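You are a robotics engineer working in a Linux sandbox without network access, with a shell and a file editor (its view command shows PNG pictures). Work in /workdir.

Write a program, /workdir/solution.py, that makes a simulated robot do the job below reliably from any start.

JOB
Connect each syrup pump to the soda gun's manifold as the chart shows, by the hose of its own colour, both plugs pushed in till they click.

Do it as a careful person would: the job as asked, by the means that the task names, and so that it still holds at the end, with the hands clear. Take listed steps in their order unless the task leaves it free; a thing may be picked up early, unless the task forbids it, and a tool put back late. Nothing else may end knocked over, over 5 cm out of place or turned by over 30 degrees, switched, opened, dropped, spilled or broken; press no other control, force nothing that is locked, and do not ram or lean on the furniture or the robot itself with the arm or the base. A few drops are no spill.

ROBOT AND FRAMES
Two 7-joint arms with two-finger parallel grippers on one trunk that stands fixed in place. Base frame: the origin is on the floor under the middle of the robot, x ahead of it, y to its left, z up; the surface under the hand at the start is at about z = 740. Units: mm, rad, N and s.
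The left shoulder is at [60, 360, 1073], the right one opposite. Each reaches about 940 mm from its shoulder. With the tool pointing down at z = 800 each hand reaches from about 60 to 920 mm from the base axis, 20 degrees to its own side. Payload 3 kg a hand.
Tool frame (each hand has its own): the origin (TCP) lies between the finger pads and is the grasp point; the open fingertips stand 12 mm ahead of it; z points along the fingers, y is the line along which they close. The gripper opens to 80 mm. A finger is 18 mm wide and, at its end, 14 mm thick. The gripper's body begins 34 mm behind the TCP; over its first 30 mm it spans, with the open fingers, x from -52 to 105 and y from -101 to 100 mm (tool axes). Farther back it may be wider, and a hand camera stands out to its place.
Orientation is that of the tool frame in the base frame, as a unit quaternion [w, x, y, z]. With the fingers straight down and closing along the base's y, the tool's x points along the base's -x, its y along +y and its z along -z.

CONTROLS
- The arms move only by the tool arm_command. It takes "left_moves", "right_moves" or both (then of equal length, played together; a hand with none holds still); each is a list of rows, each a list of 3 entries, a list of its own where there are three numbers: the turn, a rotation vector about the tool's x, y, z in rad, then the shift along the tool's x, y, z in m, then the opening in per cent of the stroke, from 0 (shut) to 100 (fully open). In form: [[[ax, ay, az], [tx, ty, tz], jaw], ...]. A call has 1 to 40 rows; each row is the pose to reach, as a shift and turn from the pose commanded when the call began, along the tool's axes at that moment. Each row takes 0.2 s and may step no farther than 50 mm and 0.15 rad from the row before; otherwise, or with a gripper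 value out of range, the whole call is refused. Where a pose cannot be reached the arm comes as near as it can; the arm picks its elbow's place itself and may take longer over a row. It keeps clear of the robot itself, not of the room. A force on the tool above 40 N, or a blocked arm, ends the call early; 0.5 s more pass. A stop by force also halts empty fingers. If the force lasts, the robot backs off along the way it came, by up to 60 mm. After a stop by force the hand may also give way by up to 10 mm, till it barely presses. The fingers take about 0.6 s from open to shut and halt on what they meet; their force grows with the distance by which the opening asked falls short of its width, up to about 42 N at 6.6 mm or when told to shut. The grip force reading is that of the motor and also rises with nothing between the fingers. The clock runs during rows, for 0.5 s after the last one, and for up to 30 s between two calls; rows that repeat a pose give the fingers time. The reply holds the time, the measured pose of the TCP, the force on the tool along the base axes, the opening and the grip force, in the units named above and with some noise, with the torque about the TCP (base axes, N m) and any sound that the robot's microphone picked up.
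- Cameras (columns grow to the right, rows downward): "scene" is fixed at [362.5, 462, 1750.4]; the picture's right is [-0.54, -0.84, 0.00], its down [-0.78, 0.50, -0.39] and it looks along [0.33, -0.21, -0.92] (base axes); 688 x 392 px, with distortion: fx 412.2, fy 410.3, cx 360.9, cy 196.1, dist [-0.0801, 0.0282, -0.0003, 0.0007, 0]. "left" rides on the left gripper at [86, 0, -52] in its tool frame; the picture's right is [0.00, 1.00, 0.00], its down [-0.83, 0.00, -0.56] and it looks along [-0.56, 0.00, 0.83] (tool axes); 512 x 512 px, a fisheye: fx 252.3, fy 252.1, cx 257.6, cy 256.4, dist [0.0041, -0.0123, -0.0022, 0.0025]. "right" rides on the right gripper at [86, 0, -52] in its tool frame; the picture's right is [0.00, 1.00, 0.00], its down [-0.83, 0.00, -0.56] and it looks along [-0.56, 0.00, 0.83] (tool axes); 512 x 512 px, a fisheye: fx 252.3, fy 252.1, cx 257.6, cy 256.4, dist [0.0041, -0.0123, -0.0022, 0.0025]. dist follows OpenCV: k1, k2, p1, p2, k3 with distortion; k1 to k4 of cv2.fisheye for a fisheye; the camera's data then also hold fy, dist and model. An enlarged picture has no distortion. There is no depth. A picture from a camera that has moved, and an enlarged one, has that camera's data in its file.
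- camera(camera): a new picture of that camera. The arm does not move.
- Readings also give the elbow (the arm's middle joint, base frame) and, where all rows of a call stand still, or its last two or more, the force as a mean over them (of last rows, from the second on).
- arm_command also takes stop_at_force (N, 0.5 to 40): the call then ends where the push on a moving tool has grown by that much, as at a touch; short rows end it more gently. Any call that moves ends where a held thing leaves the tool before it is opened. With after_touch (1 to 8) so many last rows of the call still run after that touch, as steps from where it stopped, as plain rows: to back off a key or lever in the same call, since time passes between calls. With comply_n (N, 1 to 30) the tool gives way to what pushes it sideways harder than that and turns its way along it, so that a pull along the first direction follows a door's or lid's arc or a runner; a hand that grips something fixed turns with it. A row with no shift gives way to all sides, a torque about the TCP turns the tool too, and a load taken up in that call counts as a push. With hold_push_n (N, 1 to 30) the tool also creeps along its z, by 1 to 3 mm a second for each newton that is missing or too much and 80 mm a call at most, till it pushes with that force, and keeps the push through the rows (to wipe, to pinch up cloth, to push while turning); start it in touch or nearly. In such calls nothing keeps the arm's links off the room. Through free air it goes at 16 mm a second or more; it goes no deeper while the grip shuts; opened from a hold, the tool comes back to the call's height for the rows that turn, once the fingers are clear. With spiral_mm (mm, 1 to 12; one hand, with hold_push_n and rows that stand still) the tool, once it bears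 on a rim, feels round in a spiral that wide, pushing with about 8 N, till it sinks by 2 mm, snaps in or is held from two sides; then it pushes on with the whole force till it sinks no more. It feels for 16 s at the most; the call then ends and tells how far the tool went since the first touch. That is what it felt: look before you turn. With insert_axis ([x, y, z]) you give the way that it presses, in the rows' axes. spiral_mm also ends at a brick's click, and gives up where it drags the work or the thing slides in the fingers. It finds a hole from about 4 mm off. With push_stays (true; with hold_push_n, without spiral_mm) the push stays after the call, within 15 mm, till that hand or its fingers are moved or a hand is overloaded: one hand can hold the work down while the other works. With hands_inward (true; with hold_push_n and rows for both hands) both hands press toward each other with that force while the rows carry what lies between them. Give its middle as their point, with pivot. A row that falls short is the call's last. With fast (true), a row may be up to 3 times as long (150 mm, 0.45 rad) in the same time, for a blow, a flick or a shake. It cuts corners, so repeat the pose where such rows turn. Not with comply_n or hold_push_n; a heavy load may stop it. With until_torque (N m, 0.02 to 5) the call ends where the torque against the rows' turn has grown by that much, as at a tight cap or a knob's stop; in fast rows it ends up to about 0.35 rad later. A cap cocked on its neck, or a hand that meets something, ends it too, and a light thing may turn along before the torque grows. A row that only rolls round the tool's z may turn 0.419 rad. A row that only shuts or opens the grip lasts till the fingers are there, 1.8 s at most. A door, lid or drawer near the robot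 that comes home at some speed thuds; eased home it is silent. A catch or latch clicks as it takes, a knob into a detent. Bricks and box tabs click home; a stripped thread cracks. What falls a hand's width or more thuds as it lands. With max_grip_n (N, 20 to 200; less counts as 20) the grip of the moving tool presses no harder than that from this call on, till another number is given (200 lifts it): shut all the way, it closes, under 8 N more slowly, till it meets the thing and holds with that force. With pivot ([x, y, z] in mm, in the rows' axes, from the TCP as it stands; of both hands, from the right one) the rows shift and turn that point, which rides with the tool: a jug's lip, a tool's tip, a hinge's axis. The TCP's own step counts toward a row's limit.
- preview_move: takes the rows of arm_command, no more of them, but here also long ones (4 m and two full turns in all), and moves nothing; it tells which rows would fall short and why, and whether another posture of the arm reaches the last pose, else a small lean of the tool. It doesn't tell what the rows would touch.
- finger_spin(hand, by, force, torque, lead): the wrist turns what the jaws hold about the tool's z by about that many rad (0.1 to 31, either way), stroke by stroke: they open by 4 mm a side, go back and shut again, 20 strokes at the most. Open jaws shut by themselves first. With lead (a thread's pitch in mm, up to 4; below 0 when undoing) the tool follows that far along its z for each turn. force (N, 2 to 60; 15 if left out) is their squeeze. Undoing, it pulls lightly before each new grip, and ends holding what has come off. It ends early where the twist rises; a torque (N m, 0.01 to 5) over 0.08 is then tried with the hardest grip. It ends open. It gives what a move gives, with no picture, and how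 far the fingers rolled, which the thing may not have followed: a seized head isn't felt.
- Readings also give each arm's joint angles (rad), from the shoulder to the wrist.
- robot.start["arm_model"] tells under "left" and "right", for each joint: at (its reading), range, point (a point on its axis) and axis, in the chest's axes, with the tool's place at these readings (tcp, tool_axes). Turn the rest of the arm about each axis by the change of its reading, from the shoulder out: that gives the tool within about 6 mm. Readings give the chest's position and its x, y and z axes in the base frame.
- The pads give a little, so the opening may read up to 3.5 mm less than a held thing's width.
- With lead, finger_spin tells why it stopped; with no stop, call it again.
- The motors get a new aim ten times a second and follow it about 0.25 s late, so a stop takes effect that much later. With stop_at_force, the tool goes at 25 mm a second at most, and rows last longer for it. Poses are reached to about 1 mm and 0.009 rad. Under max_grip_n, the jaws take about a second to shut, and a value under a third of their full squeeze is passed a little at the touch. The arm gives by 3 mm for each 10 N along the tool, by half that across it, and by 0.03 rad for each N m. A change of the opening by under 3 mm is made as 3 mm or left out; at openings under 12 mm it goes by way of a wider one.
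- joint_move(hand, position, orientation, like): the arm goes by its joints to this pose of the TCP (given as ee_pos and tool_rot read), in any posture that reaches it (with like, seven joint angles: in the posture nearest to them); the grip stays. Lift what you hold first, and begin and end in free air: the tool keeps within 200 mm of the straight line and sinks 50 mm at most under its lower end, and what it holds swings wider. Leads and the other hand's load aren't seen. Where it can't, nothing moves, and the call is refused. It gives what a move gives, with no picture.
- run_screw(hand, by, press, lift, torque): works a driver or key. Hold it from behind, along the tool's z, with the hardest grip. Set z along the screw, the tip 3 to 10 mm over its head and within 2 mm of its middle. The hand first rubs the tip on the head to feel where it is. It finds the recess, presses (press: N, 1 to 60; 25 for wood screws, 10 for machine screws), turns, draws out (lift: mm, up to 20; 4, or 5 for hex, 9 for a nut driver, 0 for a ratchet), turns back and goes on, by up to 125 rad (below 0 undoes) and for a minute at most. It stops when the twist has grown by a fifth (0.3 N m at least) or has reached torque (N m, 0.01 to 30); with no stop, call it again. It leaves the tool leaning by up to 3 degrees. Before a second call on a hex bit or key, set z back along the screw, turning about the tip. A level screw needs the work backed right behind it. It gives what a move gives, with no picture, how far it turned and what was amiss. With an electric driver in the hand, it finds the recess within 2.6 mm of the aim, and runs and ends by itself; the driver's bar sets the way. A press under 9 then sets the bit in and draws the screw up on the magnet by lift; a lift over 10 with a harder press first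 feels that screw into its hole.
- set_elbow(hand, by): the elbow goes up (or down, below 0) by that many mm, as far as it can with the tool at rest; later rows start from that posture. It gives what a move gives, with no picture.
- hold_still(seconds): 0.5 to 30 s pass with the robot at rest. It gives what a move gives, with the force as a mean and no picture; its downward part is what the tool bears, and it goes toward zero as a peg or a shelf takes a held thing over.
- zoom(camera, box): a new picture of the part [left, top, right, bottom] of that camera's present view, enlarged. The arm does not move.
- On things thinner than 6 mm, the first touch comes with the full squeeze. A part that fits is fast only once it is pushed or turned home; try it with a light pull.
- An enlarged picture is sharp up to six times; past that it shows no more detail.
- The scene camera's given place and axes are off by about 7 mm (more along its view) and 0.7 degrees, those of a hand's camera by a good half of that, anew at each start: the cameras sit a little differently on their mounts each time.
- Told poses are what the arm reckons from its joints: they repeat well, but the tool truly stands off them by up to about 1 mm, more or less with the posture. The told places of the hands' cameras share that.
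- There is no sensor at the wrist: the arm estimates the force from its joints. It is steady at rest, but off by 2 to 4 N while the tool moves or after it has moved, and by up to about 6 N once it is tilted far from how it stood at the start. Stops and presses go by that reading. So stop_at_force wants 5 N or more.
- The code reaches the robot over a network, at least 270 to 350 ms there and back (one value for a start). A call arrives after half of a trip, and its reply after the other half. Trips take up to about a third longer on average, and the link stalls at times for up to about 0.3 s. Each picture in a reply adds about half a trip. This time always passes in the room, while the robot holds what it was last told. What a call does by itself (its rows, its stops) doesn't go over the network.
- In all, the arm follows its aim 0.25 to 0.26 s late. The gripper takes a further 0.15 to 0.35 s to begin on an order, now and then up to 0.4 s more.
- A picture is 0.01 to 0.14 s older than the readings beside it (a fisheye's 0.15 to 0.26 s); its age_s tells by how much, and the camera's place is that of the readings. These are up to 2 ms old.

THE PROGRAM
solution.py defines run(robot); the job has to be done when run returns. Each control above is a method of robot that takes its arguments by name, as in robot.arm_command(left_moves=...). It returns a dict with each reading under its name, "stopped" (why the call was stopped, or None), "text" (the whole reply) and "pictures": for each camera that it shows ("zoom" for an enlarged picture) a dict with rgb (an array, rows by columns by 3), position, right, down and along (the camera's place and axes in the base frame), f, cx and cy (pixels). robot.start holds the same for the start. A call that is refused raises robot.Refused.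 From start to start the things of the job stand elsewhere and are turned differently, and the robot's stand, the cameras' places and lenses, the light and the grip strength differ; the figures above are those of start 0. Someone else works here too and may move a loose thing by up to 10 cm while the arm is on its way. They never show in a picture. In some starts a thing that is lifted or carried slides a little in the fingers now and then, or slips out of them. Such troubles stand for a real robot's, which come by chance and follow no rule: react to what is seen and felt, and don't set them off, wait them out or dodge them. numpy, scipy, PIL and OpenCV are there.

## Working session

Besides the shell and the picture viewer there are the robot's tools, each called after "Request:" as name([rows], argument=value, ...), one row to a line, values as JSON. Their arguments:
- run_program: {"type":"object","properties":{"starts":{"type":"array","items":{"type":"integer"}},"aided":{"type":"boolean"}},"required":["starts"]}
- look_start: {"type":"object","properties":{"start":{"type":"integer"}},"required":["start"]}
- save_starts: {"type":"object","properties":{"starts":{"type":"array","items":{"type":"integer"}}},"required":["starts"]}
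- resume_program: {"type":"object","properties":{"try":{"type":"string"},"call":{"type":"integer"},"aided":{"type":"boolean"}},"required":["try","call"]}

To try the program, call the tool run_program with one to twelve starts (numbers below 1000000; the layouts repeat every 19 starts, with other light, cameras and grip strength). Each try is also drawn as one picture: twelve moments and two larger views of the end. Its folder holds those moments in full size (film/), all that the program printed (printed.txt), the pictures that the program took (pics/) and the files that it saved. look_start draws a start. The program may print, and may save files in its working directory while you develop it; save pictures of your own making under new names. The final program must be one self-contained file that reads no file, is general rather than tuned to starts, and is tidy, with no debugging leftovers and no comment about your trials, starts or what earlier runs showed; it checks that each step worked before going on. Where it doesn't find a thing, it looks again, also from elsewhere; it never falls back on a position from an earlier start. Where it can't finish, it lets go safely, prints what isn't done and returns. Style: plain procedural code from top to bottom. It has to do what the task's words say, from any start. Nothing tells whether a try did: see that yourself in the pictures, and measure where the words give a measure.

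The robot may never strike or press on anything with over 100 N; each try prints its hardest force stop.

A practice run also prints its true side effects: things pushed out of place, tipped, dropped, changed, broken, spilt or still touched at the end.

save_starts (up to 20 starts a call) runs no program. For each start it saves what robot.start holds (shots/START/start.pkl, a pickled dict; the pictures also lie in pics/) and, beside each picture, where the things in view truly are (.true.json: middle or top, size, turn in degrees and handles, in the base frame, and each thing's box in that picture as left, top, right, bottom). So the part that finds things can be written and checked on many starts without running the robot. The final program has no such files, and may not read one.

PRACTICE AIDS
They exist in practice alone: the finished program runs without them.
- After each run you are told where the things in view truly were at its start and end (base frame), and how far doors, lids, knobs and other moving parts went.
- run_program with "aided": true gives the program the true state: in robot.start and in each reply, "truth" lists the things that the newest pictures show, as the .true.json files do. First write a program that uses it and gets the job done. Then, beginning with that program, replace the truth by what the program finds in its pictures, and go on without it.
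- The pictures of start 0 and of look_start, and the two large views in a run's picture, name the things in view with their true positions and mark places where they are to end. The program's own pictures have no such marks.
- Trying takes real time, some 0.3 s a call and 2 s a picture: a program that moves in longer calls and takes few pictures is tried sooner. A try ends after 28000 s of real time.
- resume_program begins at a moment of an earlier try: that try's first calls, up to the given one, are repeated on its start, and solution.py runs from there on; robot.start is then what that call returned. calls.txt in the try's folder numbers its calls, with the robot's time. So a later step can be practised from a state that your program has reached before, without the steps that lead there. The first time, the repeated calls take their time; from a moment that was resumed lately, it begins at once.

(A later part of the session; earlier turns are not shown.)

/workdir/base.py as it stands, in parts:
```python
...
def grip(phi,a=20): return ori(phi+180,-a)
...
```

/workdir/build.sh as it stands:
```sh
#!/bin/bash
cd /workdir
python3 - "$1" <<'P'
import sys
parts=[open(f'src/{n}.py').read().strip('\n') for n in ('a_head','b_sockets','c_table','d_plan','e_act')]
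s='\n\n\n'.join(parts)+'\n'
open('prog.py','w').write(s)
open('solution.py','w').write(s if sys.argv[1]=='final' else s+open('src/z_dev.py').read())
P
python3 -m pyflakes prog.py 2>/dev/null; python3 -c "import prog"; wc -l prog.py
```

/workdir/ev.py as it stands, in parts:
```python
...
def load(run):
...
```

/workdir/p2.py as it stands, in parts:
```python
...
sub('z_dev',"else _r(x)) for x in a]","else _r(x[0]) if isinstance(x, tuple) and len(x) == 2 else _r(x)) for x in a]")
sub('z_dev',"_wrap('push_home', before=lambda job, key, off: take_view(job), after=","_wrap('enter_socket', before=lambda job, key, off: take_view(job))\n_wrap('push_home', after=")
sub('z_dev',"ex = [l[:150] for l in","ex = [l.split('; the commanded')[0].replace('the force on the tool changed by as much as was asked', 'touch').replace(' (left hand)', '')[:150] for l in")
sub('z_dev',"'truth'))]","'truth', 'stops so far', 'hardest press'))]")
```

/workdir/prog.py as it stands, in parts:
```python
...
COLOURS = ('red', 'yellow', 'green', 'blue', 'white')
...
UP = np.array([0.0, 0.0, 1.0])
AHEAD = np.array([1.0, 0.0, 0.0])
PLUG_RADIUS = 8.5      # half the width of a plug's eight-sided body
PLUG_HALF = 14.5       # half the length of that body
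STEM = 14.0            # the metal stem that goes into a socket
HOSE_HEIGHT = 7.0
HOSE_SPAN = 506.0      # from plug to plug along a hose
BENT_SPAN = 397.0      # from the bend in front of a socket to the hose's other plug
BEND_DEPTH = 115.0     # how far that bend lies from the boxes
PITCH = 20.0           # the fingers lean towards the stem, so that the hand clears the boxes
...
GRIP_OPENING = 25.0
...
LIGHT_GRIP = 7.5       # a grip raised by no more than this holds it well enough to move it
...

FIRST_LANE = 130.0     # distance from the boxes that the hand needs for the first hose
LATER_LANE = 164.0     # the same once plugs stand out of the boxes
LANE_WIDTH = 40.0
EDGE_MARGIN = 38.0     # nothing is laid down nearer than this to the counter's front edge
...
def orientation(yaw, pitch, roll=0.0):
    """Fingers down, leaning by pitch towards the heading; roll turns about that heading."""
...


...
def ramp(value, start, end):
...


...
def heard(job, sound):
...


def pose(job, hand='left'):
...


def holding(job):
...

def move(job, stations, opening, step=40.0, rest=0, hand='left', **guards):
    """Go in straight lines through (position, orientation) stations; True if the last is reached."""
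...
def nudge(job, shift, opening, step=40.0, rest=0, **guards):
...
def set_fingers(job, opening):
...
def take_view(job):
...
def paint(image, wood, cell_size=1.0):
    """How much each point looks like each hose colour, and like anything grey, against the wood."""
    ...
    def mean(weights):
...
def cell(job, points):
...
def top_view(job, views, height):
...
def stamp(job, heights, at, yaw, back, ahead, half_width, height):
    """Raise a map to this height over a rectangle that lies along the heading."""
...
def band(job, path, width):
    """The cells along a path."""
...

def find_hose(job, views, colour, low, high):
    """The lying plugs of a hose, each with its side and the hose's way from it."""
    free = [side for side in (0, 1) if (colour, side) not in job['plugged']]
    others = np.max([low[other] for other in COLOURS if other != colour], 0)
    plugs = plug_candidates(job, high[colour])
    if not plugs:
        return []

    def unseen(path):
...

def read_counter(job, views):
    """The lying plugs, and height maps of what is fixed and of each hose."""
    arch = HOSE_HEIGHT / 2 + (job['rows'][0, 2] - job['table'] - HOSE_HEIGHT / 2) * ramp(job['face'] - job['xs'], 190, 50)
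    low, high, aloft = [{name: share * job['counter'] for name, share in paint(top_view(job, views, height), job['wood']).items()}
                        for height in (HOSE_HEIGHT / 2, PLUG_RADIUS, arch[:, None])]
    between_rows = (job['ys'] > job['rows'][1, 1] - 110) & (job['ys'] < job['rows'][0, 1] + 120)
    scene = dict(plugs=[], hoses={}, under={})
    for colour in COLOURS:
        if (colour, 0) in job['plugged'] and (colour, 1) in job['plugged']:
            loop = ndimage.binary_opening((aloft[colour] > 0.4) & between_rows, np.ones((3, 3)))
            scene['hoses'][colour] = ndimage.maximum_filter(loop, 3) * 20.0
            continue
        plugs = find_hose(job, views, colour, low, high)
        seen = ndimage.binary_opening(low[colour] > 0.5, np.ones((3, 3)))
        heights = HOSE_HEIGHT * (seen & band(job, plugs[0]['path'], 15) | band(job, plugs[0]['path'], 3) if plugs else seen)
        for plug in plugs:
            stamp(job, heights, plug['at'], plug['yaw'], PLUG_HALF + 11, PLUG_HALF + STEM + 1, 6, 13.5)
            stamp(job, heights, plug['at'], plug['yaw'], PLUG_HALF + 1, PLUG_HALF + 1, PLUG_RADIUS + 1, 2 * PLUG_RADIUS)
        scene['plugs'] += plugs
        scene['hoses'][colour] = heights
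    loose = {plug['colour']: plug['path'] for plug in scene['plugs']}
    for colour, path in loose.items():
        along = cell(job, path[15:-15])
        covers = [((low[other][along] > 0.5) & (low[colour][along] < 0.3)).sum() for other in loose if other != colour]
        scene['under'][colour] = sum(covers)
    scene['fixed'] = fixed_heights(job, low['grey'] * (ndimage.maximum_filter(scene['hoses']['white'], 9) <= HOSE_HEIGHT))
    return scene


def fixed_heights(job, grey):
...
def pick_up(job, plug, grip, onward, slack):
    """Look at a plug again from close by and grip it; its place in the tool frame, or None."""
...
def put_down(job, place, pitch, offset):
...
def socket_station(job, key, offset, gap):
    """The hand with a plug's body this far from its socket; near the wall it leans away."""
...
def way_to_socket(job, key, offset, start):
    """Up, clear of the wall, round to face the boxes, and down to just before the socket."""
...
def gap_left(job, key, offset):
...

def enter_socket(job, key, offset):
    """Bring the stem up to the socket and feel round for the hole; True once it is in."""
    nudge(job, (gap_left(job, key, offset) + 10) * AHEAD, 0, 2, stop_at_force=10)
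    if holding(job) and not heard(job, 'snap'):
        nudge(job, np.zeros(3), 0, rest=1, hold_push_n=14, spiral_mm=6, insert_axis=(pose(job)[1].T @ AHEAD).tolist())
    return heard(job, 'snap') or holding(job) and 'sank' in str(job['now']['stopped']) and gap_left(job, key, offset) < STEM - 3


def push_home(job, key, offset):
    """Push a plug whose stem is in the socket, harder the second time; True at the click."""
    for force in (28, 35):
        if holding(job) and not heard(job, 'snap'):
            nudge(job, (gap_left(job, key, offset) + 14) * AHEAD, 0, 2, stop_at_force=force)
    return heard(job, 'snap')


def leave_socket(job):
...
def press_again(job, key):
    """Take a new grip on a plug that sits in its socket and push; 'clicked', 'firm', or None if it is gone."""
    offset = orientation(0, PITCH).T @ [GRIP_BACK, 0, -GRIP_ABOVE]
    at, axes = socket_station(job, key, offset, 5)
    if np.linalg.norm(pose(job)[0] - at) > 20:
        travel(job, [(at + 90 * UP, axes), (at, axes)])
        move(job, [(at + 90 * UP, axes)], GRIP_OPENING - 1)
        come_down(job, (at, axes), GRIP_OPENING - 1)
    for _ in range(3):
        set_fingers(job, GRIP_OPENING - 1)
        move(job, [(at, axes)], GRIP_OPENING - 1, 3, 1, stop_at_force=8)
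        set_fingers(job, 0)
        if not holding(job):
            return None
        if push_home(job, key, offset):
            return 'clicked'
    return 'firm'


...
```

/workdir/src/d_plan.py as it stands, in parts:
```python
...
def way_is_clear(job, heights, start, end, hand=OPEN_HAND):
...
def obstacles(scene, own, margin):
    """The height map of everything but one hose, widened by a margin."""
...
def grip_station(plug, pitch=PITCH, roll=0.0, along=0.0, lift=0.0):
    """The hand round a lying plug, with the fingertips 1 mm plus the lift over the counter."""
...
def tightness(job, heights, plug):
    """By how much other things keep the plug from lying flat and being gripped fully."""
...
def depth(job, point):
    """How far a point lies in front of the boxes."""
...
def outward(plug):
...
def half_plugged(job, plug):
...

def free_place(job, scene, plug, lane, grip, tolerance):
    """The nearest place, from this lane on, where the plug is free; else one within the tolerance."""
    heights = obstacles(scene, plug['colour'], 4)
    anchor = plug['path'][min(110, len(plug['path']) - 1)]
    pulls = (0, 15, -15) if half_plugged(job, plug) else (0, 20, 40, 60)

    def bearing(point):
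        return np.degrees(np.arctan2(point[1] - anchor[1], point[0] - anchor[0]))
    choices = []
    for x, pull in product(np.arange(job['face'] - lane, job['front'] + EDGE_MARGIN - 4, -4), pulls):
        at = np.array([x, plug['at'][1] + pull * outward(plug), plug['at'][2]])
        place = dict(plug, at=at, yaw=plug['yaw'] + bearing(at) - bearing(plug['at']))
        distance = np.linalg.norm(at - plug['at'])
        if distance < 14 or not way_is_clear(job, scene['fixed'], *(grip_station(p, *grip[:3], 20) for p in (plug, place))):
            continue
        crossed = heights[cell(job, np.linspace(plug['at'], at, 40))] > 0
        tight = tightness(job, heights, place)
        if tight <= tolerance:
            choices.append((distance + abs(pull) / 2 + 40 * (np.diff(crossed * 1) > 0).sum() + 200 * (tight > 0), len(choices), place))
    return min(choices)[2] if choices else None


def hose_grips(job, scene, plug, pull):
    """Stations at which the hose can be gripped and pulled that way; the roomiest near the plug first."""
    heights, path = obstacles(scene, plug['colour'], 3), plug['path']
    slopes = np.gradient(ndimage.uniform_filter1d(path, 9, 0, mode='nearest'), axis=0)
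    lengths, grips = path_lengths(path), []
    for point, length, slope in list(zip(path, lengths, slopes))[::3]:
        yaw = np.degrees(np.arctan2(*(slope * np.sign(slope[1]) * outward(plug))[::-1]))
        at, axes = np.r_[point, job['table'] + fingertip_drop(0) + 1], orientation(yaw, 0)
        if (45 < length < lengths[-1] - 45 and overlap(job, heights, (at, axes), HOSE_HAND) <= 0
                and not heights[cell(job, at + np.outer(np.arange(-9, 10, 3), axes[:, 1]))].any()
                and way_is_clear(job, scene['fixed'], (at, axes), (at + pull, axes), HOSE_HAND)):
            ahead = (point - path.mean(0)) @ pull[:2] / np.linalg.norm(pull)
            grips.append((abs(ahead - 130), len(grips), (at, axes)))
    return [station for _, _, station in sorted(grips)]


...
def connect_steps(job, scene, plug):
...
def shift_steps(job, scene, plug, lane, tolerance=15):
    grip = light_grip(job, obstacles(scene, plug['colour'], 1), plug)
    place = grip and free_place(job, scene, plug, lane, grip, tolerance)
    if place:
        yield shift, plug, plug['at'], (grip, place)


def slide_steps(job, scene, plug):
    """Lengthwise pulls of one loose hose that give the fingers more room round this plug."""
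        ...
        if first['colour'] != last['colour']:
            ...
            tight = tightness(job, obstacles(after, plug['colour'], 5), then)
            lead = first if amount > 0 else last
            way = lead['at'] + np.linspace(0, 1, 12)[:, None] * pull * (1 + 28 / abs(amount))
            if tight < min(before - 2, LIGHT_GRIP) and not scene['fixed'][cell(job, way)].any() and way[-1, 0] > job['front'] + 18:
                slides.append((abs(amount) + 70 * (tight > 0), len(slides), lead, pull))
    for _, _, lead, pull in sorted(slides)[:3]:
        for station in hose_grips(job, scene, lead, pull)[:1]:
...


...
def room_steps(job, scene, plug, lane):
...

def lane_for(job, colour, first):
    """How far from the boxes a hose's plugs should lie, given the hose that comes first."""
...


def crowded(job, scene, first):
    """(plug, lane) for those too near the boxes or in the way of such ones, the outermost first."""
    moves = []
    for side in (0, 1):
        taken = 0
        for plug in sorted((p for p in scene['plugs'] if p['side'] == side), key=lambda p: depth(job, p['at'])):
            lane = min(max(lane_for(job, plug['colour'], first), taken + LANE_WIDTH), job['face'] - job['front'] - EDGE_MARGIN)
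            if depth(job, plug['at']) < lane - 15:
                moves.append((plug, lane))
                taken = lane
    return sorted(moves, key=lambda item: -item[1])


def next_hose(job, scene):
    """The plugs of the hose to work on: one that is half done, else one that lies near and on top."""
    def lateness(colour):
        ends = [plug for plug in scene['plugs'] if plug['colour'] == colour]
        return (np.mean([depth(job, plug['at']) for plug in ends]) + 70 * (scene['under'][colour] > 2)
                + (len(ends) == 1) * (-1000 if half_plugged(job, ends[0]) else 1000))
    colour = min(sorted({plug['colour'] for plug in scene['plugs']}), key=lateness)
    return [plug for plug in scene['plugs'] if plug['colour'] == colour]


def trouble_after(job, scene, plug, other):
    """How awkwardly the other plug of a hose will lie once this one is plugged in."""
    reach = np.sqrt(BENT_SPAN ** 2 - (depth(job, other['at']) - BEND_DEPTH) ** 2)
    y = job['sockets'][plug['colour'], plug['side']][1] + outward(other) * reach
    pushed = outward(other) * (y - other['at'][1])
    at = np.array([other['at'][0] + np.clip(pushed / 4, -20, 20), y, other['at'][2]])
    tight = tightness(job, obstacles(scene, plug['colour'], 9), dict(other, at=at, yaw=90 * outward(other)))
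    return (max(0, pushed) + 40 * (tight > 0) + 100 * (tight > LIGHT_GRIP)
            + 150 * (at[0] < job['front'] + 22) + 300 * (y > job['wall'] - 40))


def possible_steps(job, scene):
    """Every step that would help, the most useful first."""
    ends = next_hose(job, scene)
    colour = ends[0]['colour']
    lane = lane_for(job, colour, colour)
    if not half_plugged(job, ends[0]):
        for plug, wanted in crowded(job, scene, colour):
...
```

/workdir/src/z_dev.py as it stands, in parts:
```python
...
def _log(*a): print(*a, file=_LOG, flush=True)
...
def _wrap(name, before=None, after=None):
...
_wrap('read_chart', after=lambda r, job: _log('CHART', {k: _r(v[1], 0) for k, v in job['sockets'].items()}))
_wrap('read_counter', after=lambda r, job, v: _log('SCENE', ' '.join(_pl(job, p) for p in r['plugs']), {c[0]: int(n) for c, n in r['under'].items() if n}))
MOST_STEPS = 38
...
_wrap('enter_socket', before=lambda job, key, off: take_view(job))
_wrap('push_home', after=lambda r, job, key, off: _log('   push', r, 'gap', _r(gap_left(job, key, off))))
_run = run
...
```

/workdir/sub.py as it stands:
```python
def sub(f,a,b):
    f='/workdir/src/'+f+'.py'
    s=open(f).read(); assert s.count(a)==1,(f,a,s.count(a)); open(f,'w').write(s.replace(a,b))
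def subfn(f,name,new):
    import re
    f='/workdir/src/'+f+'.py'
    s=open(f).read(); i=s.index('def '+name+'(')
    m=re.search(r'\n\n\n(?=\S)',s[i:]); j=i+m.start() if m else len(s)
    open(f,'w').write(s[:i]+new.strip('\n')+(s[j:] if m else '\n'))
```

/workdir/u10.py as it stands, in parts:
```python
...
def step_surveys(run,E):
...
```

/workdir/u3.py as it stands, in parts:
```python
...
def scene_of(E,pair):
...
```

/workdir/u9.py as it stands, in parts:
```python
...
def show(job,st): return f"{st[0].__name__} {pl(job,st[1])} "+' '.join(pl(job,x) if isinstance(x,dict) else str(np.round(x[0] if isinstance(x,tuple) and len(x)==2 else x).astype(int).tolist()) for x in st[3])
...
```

```bash
cd /workdir && cp -r src src_012 && python3 - <<'E'
from sub import *
sub('a_head',"""FIRST_LANE = 130.0     # distance from the boxes that the hand needs for the first hose
LATER_LANE = 164.0     # the same once plugs stand out of the boxes
""","""NEAR_LANE = 104.0      # the least distance from the boxes at which the hand can grip a plug
FIRST_LANE = 128.0     # a comfortable distance for the first hose
LATER_LANE = 164.0     # the same once plugs stand out of the boxes
""")
subfn('c_table','read_counter','''
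def hanging_part(job, colour, share, arch):
    """Height map of the stretch of a hose that hangs from its sockets."""
    ends = [job['sockets'][colour, side][1] for side in (0, 1) if (colour, side) in job['plugged']]
    span = (job['ys'] > min(ends, default=np.inf) - 110) & (job['ys'] < max(ends, default=0) + 110)
    loop = ndimage.binary_opening((share > 0.4) & span, np.ones((3, 3)))
    return ndimage.maximum_filter(loop, 3) * np.maximum(arch + 6, 16)


def read_counter(job, views):
    """The lying plugs; height maps of each hose, of the hanging loops and of all that must not be touched."""
    arch = HOSE_HEIGHT / 2 + (job['rows'][0, 2] - job['table'] - HOSE_HEIGHT / 2) * ramp(job['face'] - job['xs'], 190, 50)[:, None]
    low, high, aloft = [{name: share * job['counter'] for name, share in paint(top_view(job, views, height), job['wood']).items()}
                        for height in (HOSE_HEIGHT / 2, PLUG_RADIUS, arch)]
    scene = dict(plugs=[], hoses={colour: hanging_part(job, colour, aloft[colour], arch) for colour in COLOURS})
    scene['loops'] = np.max(list(scene['hoses'].values()), 0)
    for colour in COLOURS:
        if not connected(job, colour):
            plugs = find_hose(job, views, colour, low, high)
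            seen = ndimage.binary_opening(low[colour] > 0.5, np.ones((3, 3)))
            lying = seen & band(job, plugs[0]['path'], 15) | band(job, plugs[0]['path'], 3) if plugs else seen
            heights = scene['hoses'][colour] = np.maximum(scene['hoses'][colour], HOSE_HEIGHT * lying)
            for plug in plugs:
                stamp(job, heights, plug['at'], plug['yaw'], PLUG_HALF + 11, PLUG_HALF + STEM + 1, 6, 13.5)
                stamp(job, heights, plug['at'], plug['yaw'], PLUG_HALF + 1, PLUG_HALF + 1, PLUG_RADIUS + 1, 2 * PLUG_RADIUS)
            scene['plugs'] += plugs
    loose = {plug['colour']: cell(job, plug['path'][15:-15]) for plug in scene['plugs']}
    scene['covered by'] = {colour: {other for other in loose if ((low[other][along] > 0.5) & (low[colour][along] < 0.3)).sum() > 2}
                           for colour, along in loose.items()}
    grey = low['grey'] * (ndimage.maximum_filter(scene['hoses']['white'], 9) <= HOSE_HEIGHT)
    scene['fixed'] = np.maximum(fixed_heights(job, grey), scene['loops'])
    return scene
''')
sub('c_table',"def find_hose(job, views, colour, low, high):",'''def connected(job, colour):
    return {(colour, 0), (colour, 1)} <= job['plugged']


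def find_hose(job, views, colour, low, high):''')

subfn('d_plan','free_place','''
def places_for(job, plug, nearest):
    """Where a plug would stay put, with the pull on its hose: a loose hose follows, a plugged one swings."""
    for x in np.arange(job['face'] - nearest, job['front'] + EDGE_MARGIN - 4, -4):
        if half_plugged(job, plug):
            pivot = job['sockets'][plug['colour'], 1 - plug['side']] - BEND_DEPTH * AHEAD
            radius = max(np.linalg.norm((plug['at'] - pivot)[:2]), abs(x - pivot[0]))
            y, pulls = pivot[1] + outward(plug) * np.sqrt(radius ** 2 - (x - pivot[0]) ** 2), (0, 8)
        else:
            y, pulls = plug['at'][1], (0, 20, 40, 60)
        for pull in pulls:
            yield np.array([x, y + pull * outward(plug), plug['at'][2]]), pull


def free_place(job, scene, plug, grip, lane, tolerance):
    """The best place for a plug from about this lane on, where it is no tighter than the tolerance."""
    heights = obstacles(scene, plug['colour'], 4)
    anchor = np.r_[plug['path'][min(110, len(plug['path']) - 1)], plug['at'][2]]
    others = {colour: hose > 0 for colour, hose in scene['hoses'].items() if colour != plug['colour']}
    above = scene['covered by'][plug['colour']] | {colour for colour, _ in job['plugged']}

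    def bearing(point):
        return np.degrees(np.arctan2(point[1] - anchor[1], point[0] - anchor[0]))

    def crossed(start, end):
        line = cell(job, np.linspace(start, end, 150))
        return {colour for colour, hose in others.items() if hose[line].any()}
    choices, crossings = [], crossed(anchor, plug['at'])
    for at, pull in places_for(job, plug, max(NEAR_LANE, lane - 12)):
        place = dict(plug, at=at, yaw=plug['yaw'] + bearing(at) - bearing(plug['at']))
        distance, tight = np.linalg.norm(at - plug['at']), tightness(job, heights, place)
        if (distance > 9 and tight <= tolerance and not crossed(plug['at'], at) & above
                and way_is_clear(job, scene['fixed'], *(grip_station(p, *grip[:3], 20) for p in (plug, place)))):
            cost = (distance + pull + 3 * max(0, lane - depth(job, at)) + 120 * len(crossed(anchor, at) - crossings)
                    + 25 * (tight > 0) + 150 * (tight > LIGHT_GRIP))
            choices.append((cost, len(choices), place))
    return min(choices)[2] if choices else None
''')
sub('d_plan',"place = grip and free_place(job, scene, plug, lane, grip, tolerance)","place = grip and free_place(job, scene, plug, grip, lane, tolerance)")
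sub('d_plan',"""        yaw = np.degrees(np.arctan2(*(slope * np.sign(slope[1]) * outward(plug))[::-1]))
""","""        yaw = outward(plug) * ((outward(plug) * np.degrees(np.arctan2(slope[1], slope[0])) + 60) % 180 - 60)
""")
sub('d_plan',"""            lead = first if amount > 0 else last
            way = lead['at'] + np.linspace(0, 1, 12)[:, None] * pull * (1 + 28 / abs(amount))
            if tight < min(before - 2, LIGHT_GRIP) and not scene['fixed'][cell(job, way)].any() and way[-1, 0] > job['front'] + 18:
                slides.append((abs(amount) + 70 * (tight > 0), len(slides), lead, pull))
""","""            lead, tail = (first, last) if amount > 0 else (last, first)
            way = np.linspace(lead['at'], lead['at'] + pull * (1 + 28 / abs(amount)), 12)
            buried = scene['loops'][cell(job, np.r_[way, np.linspace(tail['at'], tail['at'] + pull, 12)])].any()
            if (tight < min(before - 2, LIGHT_GRIP) and way[-1, 0] > job['front'] + 18
                    and not (scene['fixed'] > scene['loops'])[cell(job, way)].any()):
                slides.append((abs(amount) + 70 * (tight > 0) + 200 * buried, len(slides), lead, pull))
""")
s=open('src/d_plan.py').read()
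s=s[:s.index('def lane_for(')]+'''def crowded(job, scene, first):
    """(plug, lane) for those too near the boxes or in the way of such ones, the outermost first."""
    moves, unmovable = [], ndimage.maximum_filter(scene['fixed'], 7)
    for side in (0, 1):
        taken = 0
        for plug in sorted((p for p in scene['plugs'] if p['side'] == side), key=lambda p: depth(job, p['at'])):
            lane = FIRST_LANE if plug['colour'] == first and not job['plugged'] else LATER_LANE
            lane = min(max(lane, taken + LANE_WIDTH), job['face'] - job['front'] - EDGE_MARGIN)
            in_reach = plug['colour'] == first and not taken and tightness(job, unmovable, plug) == 0
            if depth(job, plug['at']) < lane - 15 and not in_reach:
                moves.append((plug, lane))
                taken = lane
    return sorted(moves, key=lambda item: -item[1])


def hoses_in_turn(job, scene):
    """The lying plugs, hose by hose: first one that is half done, then those that lie near and on top."""
    def lateness(ends):
        return (np.mean([depth(job, plug['at']) for plug in ends]) + 70 * bool(scene['covered by'][ends[0]['colour']])
                + (len(ends) == 1) * (-1000 if half_plugged(job, ends[0]) else 1000))
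    hoses = [[plug for plug in scene['plugs'] if plug['colour'] == colour] for colour in COLOURS]
    return sorted(filter(None, hoses), key=lateness)


def trouble_after(job, scene, plug, other):
    """How awkwardly the other plug of a hose will lie once this one is plugged in."""
    lane = depth(job, other['at'])
    y = job['sockets'][plug['colour'], plug['side']][1] + outward(other) * np.sqrt(BENT_SPAN ** 2 - (lane - BEND_DEPTH) ** 2)
    pushed = max(0, outward(other) * (y - other['at'][1]))
    lane += pushed * (lane - 200) / 250 if pushed else 10
    at = np.array([job['face'] - lane, y, other['at'][2]])
    tight = tightness(job, obstacles(scene, plug['colour'], 9), dict(other, at=at, yaw=90 * outward(other)))
    return (pushed + 40 * (tight > 0) + 100 * (tight > LIGHT_GRIP)
            + 200 * (pushed > 0 and at[0] < job['front'] + 45) + 300 * (y > job['wall'] - 40))


def hose_steps(job, scene, ends):
    """Steps that plug in one end of this hose, or make room for that."""
    if len(ends) == 2:
        troubles = [trouble_after(job, scene, *pair) for pair in (ends, ends[::-1])]
        ends = [ends[k] for k in np.argsort(troubles) if troubles[k] < min(troubles) + 100]
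    for plug in ends:
        yield from connect_steps(job, scene, plug)
    for plug in ends:
        yield from shift_steps(job, scene, plug, NEAR_LANE, 0)
    for plug in ends:
        yield from slide_steps(job, scene, plug)
    for plug, other in product(ends, scene['plugs']):
        if (other['colour'] != plug['colour'] and other['side'] == plug['side']
                and tightness(job, ndimage.maximum_filter(scene['hoses'][other['colour']], 3), plug) > 0):
            yield from shift_steps(job, scene, other, max(LATER_LANE, depth(job, plug['at']) + LANE_WIDTH + 12))
    for plug in ends:
        if tightness(job, scene['fixed'], plug) > 0:
            yield from room_steps(job, scene, plug, LATER_LANE if job['plugged'] else FIRST_LANE)


def possible_steps(job, scene):
    """Every step that would help, the most useful first."""
    hoses = hoses_in_turn(job, scene)
    if not half_plugged(job, hoses[0][0]):
        for plug, lane in crowded(job, scene, hoses[0][0]['colour']):
            yield from room_steps(job, scene, plug, lane)
    for ends in hoses:
        yield from hose_steps(job, scene, ends)
    for plug in scene['plugs']:
        yield from room_steps(job, scene, plug, LATER_LANE)


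def choose_step(job, scene):
    """The first step not yet tried at that spot (twice, for plugging in); failing that, the one tried least."""
    repeats = []
    for step in possible_steps(job, scene):
        tries = sum(done[0] is step[0] and done[1]['colour'] == step[1]['colour']
                    and np.linalg.norm(done[2] - step[2]) < 9 for done in job['steps'])
        if tries <= (step[0] is connect):
            return step
        repeats.append((tries, len(repeats), step))
    return min(repeats)[2] if repeats else None
'''
open('src/d_plan.py','w').write(s)

subfn('e_act','enter_socket','''
def stem_is_caught(job):
    """True if the stem cannot be moved sideways, so that it must be in the hole."""
    at, axes = pose(job)
    move(job, [(at - 2 * AHEAD, axes)], 0)
    nudge(job, 5 * axes[:, 1], 0, 1, 1, stop_at_force=7)
    caught = bool(job['now']['stopped'])
    move(job, [(at - 2 * AHEAD, axes)], 0)
    return caught


def enter_socket(job, key, offset):
    """Bring the stem into the hole; the hose may have tipped the plug, so also try lower and higher."""
    ready, axes = socket_station(job, key, offset, STEM + 8)
    for rise in (0, -6, 6, -11):
        if rise:
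            move(job, [(np.r_[ready[0], pose(job)[0][1:]], axes), (ready + rise * UP, axes)], 0, 8, 1)
        nudge(job, (gap_left(job, key, offset) + 10) * AHEAD, 0, 2, stop_at_force=10)
        if holding(job) and not heard(job, 'snap') and gap_left(job, key, offset) > STEM - 5:
            nudge(job, np.zeros(3), 0, rest=1, hold_push_n=14, spiral_mm=5, insert_axis=(axes.T @ AHEAD).tolist())
        if heard(job, 'snap') or not holding(job):
            return heard(job, 'snap')
        if gap_left(job, key, offset) < STEM - 4 and stem_is_caught(job):
            return True
    return False
''')
subfn('e_act','push_home','''
def push_home(job, key, offset, forces=(28, 35)):
    """Push a plug whose stem is in the socket, harder the second time; True at the click."""
    for force in forces:
        if holding(job) and not heard(job, 'snap'):
            nudge(job, (gap_left(job, key, offset) + 14) * AHEAD, 0, 2, stop_at_force=force)
    return heard(job, 'snap')
''')
sub('e_act',"""    for _ in range(3):
        set_fingers(job, GRIP_OPENING - 1)""","""    for forces in ((28, 35), (32, 39), (39,)):
        set_fingers(job, GRIP_OPENING - 1)""")
sub('e_act',"""        if push_home(job, key, offset):
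            return 'clicked'""","""        if push_home(job, key, offset, forces):
            return 'clicked'""")
subfn('e_act','connect','''
def lay_back(job, plug, offset):
    """Turn a plug along the counter again and lay it in its lane, so far out that its hose is not pushed."""
    if not half_plugged(job, plug):
        y = job['sockets'][plug['colour'], plug['side']][1] + outward(plug) * (HOSE_SPAN - BENT_SPAN + 25)
        at = [max(plug['at'][0], job['front'] + EDGE_MARGIN + 15), np.clip(y, job['rows'][1, 1] - 200, job['wall'] - 55), plug['at'][2]]
        plug = dict(plug, at=np.array(at), yaw=90 * outward(plug))
    (at, axes), turned = pose(job), orientation(plug['yaw'], PITCH)
    x, z = min(at[0] - 20, job['face'] - 85), job['table'] + 102
    near, far = np.minimum([at[1], plug['at'][1]], job['wall'] - 130)
    move(job, [(at - 20 * AHEAD, axes), (np.array([x, near, z]), axes), (np.array([x, far, z]), turned),
               (np.r_[plug['at'][:2], z], turned)], 0, 20)
    put_down(job, plug, PITCH, offset)


def connect(job, plug):
    """Pick a plug up and push it into its socket; if it will not click, lay it back."""
    key, start = (plug['colour'], plug['side']), grip_station(plug)
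    offset = pick_up(job, plug, (), way_to_socket(job, key, start[1].T @ (plug['at'] - start[0]), start), 1.5)
    if offset is None:
        return False
    if (move(job, way_to_socket(job, key, offset, pose(job)), 0, 25, 1) and holding(job) and enter_socket(job, key, offset)
            and (push_home(job, key, offset) or press_again(job, key) == 'clicked')):
        job['plugged'].add(key)
    elif holding(job):
        lay_back(job, plug, offset)
        return False
    leave_socket(job)
    return key in job['plugged']
''')
sub('z_dev',"{c[0]: int(n) for c, n in r['under'].items() if n}","{c[0]: ''.join(o[0] for o in n) for c, n in r['covered by'].items() if n}")
sub('z_dev',"_wrap('enter_socket', before=lambda job, key, off: take_view(job))\n","_wrap('stem_is_caught', after=lambda r, job: _log('   caught', r))\n")
sub('z_dev',"after=lambda r, job, key, off: _log('   push'","after=lambda r, job, key, off, *a: _log('   push'")
E
./build.sh dev
cat > u12.py <<'E'
import sys; from u10 import *; from u9 import pl, show
# what the present planner would do before the given steps of earlier runs
for spec in sys.argv[1:]:
    run,ids=spec.split(':'); E=load(run); S=step_surveys(run,E)
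    for k in eval(ids+','):
        job,V,sc=scene_of(E,S[k]); t=time.time()
        st=list(P.islice(P.possible_steps(job,sc),2))
        print(run[9:],k,' '.join(pl(job,p) for p in sc['plugs']) if k==eval(ids+',')[0] else '','\n     ',' | '.join(show(job,s) for s in st),round(time.time()-t,1))
E
python3 u12.py 012_start102:1,2,3,5,7,8,10 012_start107:1,2,4,8,9 012_start108:1,2,6,9,12 012_start110:1,4,6,7,9 012_start112:1,4,6,13
```

```text
1251 prog.py
102 1 r0(139,573,91) r1(140,71,-90) y0(289,517,93) y1(288,15,-91) g0(63,538,89) g1(68,36,-90) b0(275,608,95) b1(243,108,-87) w0(198,591,91) w1(184,90,-88) 
      shift w1(184,90,-88) [0, 0, 0, 0] w1(200,90,-92) | shift r0(139,573,91) [0, 0, 0, 0] r0(156,573,95) 0.1
102 2  
      shift r0(139,573,91) [0, 0, 0, 0] r0(168,573,98) | rake r0(139,573,91) [607, 530, 756] [577, 530, 756] 0.1
102 3  
      shift r1(140,74,-91) [0, 0, 0, 0] r1(164,74,-97) | rake r1(140,74,-91) [605, 116, 756] [575, 116, 756] 0.1
102 5  
      shift g1(68,39,-91) [0, 0, 0, 0] g1(128,39,-107) | rake g1(68,39,-91) [679, 86, 756] [624, 86, 756] 0.2
102 7  
      slide w0(196,582,91) [532, 464, 753] [1, 30, 0] | slide w0(196,582,91) [532, 464, 753] [1, 38, 0] 0.4
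102 8  
      shift g1(190,69,-92) [0, 0, 0, 6] g1(200,64,-94) | shift r1(170,14,-96) [0, 0, 0, 0] r1(230,14,-111) 0.4
102 10  
      connect r1(168,162,-82)  | shift r1(168,162,-82) [20, 0, 0, 0] r1(156,161,-79) 0.3
107 1 r0(39,494,79) r1(132,1,-98) y0(283,423,88) y1(303,-79,-91) g0(118,557,105) g1(72,64,-97) b0(249,443,90) b1(246,-58,-91) w0(191,466,89) w1(194,-36,-90) 
      shift w0(191,466,89) [0, 0, 0, 0] w0(244,506,100) | rake g0(118,557,105) [697, 500, 756] [620, 500, 756] 0.2
107 2  
      shift w1(192,8,-86) [0, 0, 0, 0] w1(208,8,-90) | rake g0(118,557,105) [698, 498, 756] [621, 498, 756] 0.1
107 4  
      shift r1(132,1,-98) [0, 0, 0, 0] r1(164,1,-106) | rake r1(132,1,-98) [669, 44, 756] [634, 44, 756] 0.1
107 8  
      shift g1(129,31,-67) [20, 0, 7, 0] g1(116,31,-64) | slide r0(159,471,102) [647, 244, 753] [2, 80, 0] 0.3
107 9  
      slide r1(160,54,-97) [629, 172, 753] [-1, -30, 0] | slide r1(160,54,-97) [629, 172, 753] [-1, -38, 0] 0.3
108 1 r0(135,473,94) r1(145,-28,-86) y0(284,400,90) y1(286,-103,-91) g0(97,455,97) g1(34,-43,-82) b0(272,485,93) b1(244,-15,-88) w0(202,425,105) w1(76,-60,-72) 
      shift r1(145,-28,-86) [0, 0, 0, 0] r1(200,-28,-101) | rake r1(145,-28,-86) [648, 16, 756] [591, 16, 756] 0.1
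108 2  
      shift r0(134,426,87) [0, 0, 0, 0] r0(156,426,93) | rake r0(134,426,87) [658, 378, 756] [625, 378, 756] 0.1
108 6  
      shift g0(97,455,96) [0, -12, 0, 5] g0(128,455,104) | rake g0(97,455,96) [703, 412, 756] [673, 412, 756] 0.1
108 9  
      connect g0(131,460,101)  | shift g0(131,460,101) [0, 0, 0, 0] g0(140,460,103) 0.1
108 12  
      shift g1(137,-32,-75) [-12, 0, -7, 5] g1(128,-32,-72) | connect b1(245,-16,-87)  0.4
110 1 r0(27,372,77) r1(198,-95,-113) y0(284,396,87) y1(304,-106,-92) g0(131,425,87) g1(106,-75,-81) b0(220,462,88) b1(242,-38,-93) w0(175,483,88) w1(194,-19,-93) 
      shift b0(220,462,88) [0, 0, 0, 0] b0(248,462,95) | shift w0(175,483,88) [0, 0, 0, 0] w0(264,483,110) 0.1
110 4  
      shift g1(107,-52,-83) [0, 0, 0, 0] g1(156,-52,-96) | rake g1(107,-52,-83) [634, -7, 756] [581, -7, 756] 0.1
110 6  
      connect r1(198,-102,-99)  | shift r1(198,-102,-99) [0, 0, 0, 0] r1(188,-102,-96) 0.1
110 7  
      shift r0(127,462,72) [0, 0, 7, 0] r0(120,470,71) | shift g0(151,430,74) [0, 0, 0, 6] g0(179,430,81) 0.4
110 9  
      slide w1(186,-12,-90) [537, 155, 753] [2, -48, 0] | shift b1(242,-37,-92) [-12, 12, 7, 5] b1(259,-37,-97) 0.4
112 1 r0(130,502,88) r1(141,1,-91) y0(263,519,87) y1(291,19,-94) g0(75,490,87) g1(100,-10,-92) b0(225,447,86) b1(249,-52,-94) w0(197,536,89) w1(205,35,-90) 
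      shift r0(130,502,88) [0, 0, 0, 0] r0(156,502,95) | rake r0(130,502,88) [616, 459, 757] [579, 459, 757] 0.1
112 4  
      shift g1(99,-10,-92) [0, 0, 0, 0] g1(124,-10,-98) | rake g1(99,-10,-92) [650, 33, 757] [620, 33, 757] 0.1
112 6  
      shift g1(137,19,-74) [0, 0, -7, 6] g1(124,19,-71) | slide r0(164,482,94) [571, 435, 754] [1, 80, 0] 0.3
112 13  
      shift r1(199,110,-94) [0, 0, 0, 6] r1(176,106,-87) | shift w1(225,19,-98) [0, 0, 0, 6] w1(239,19,-101) 0.3
```

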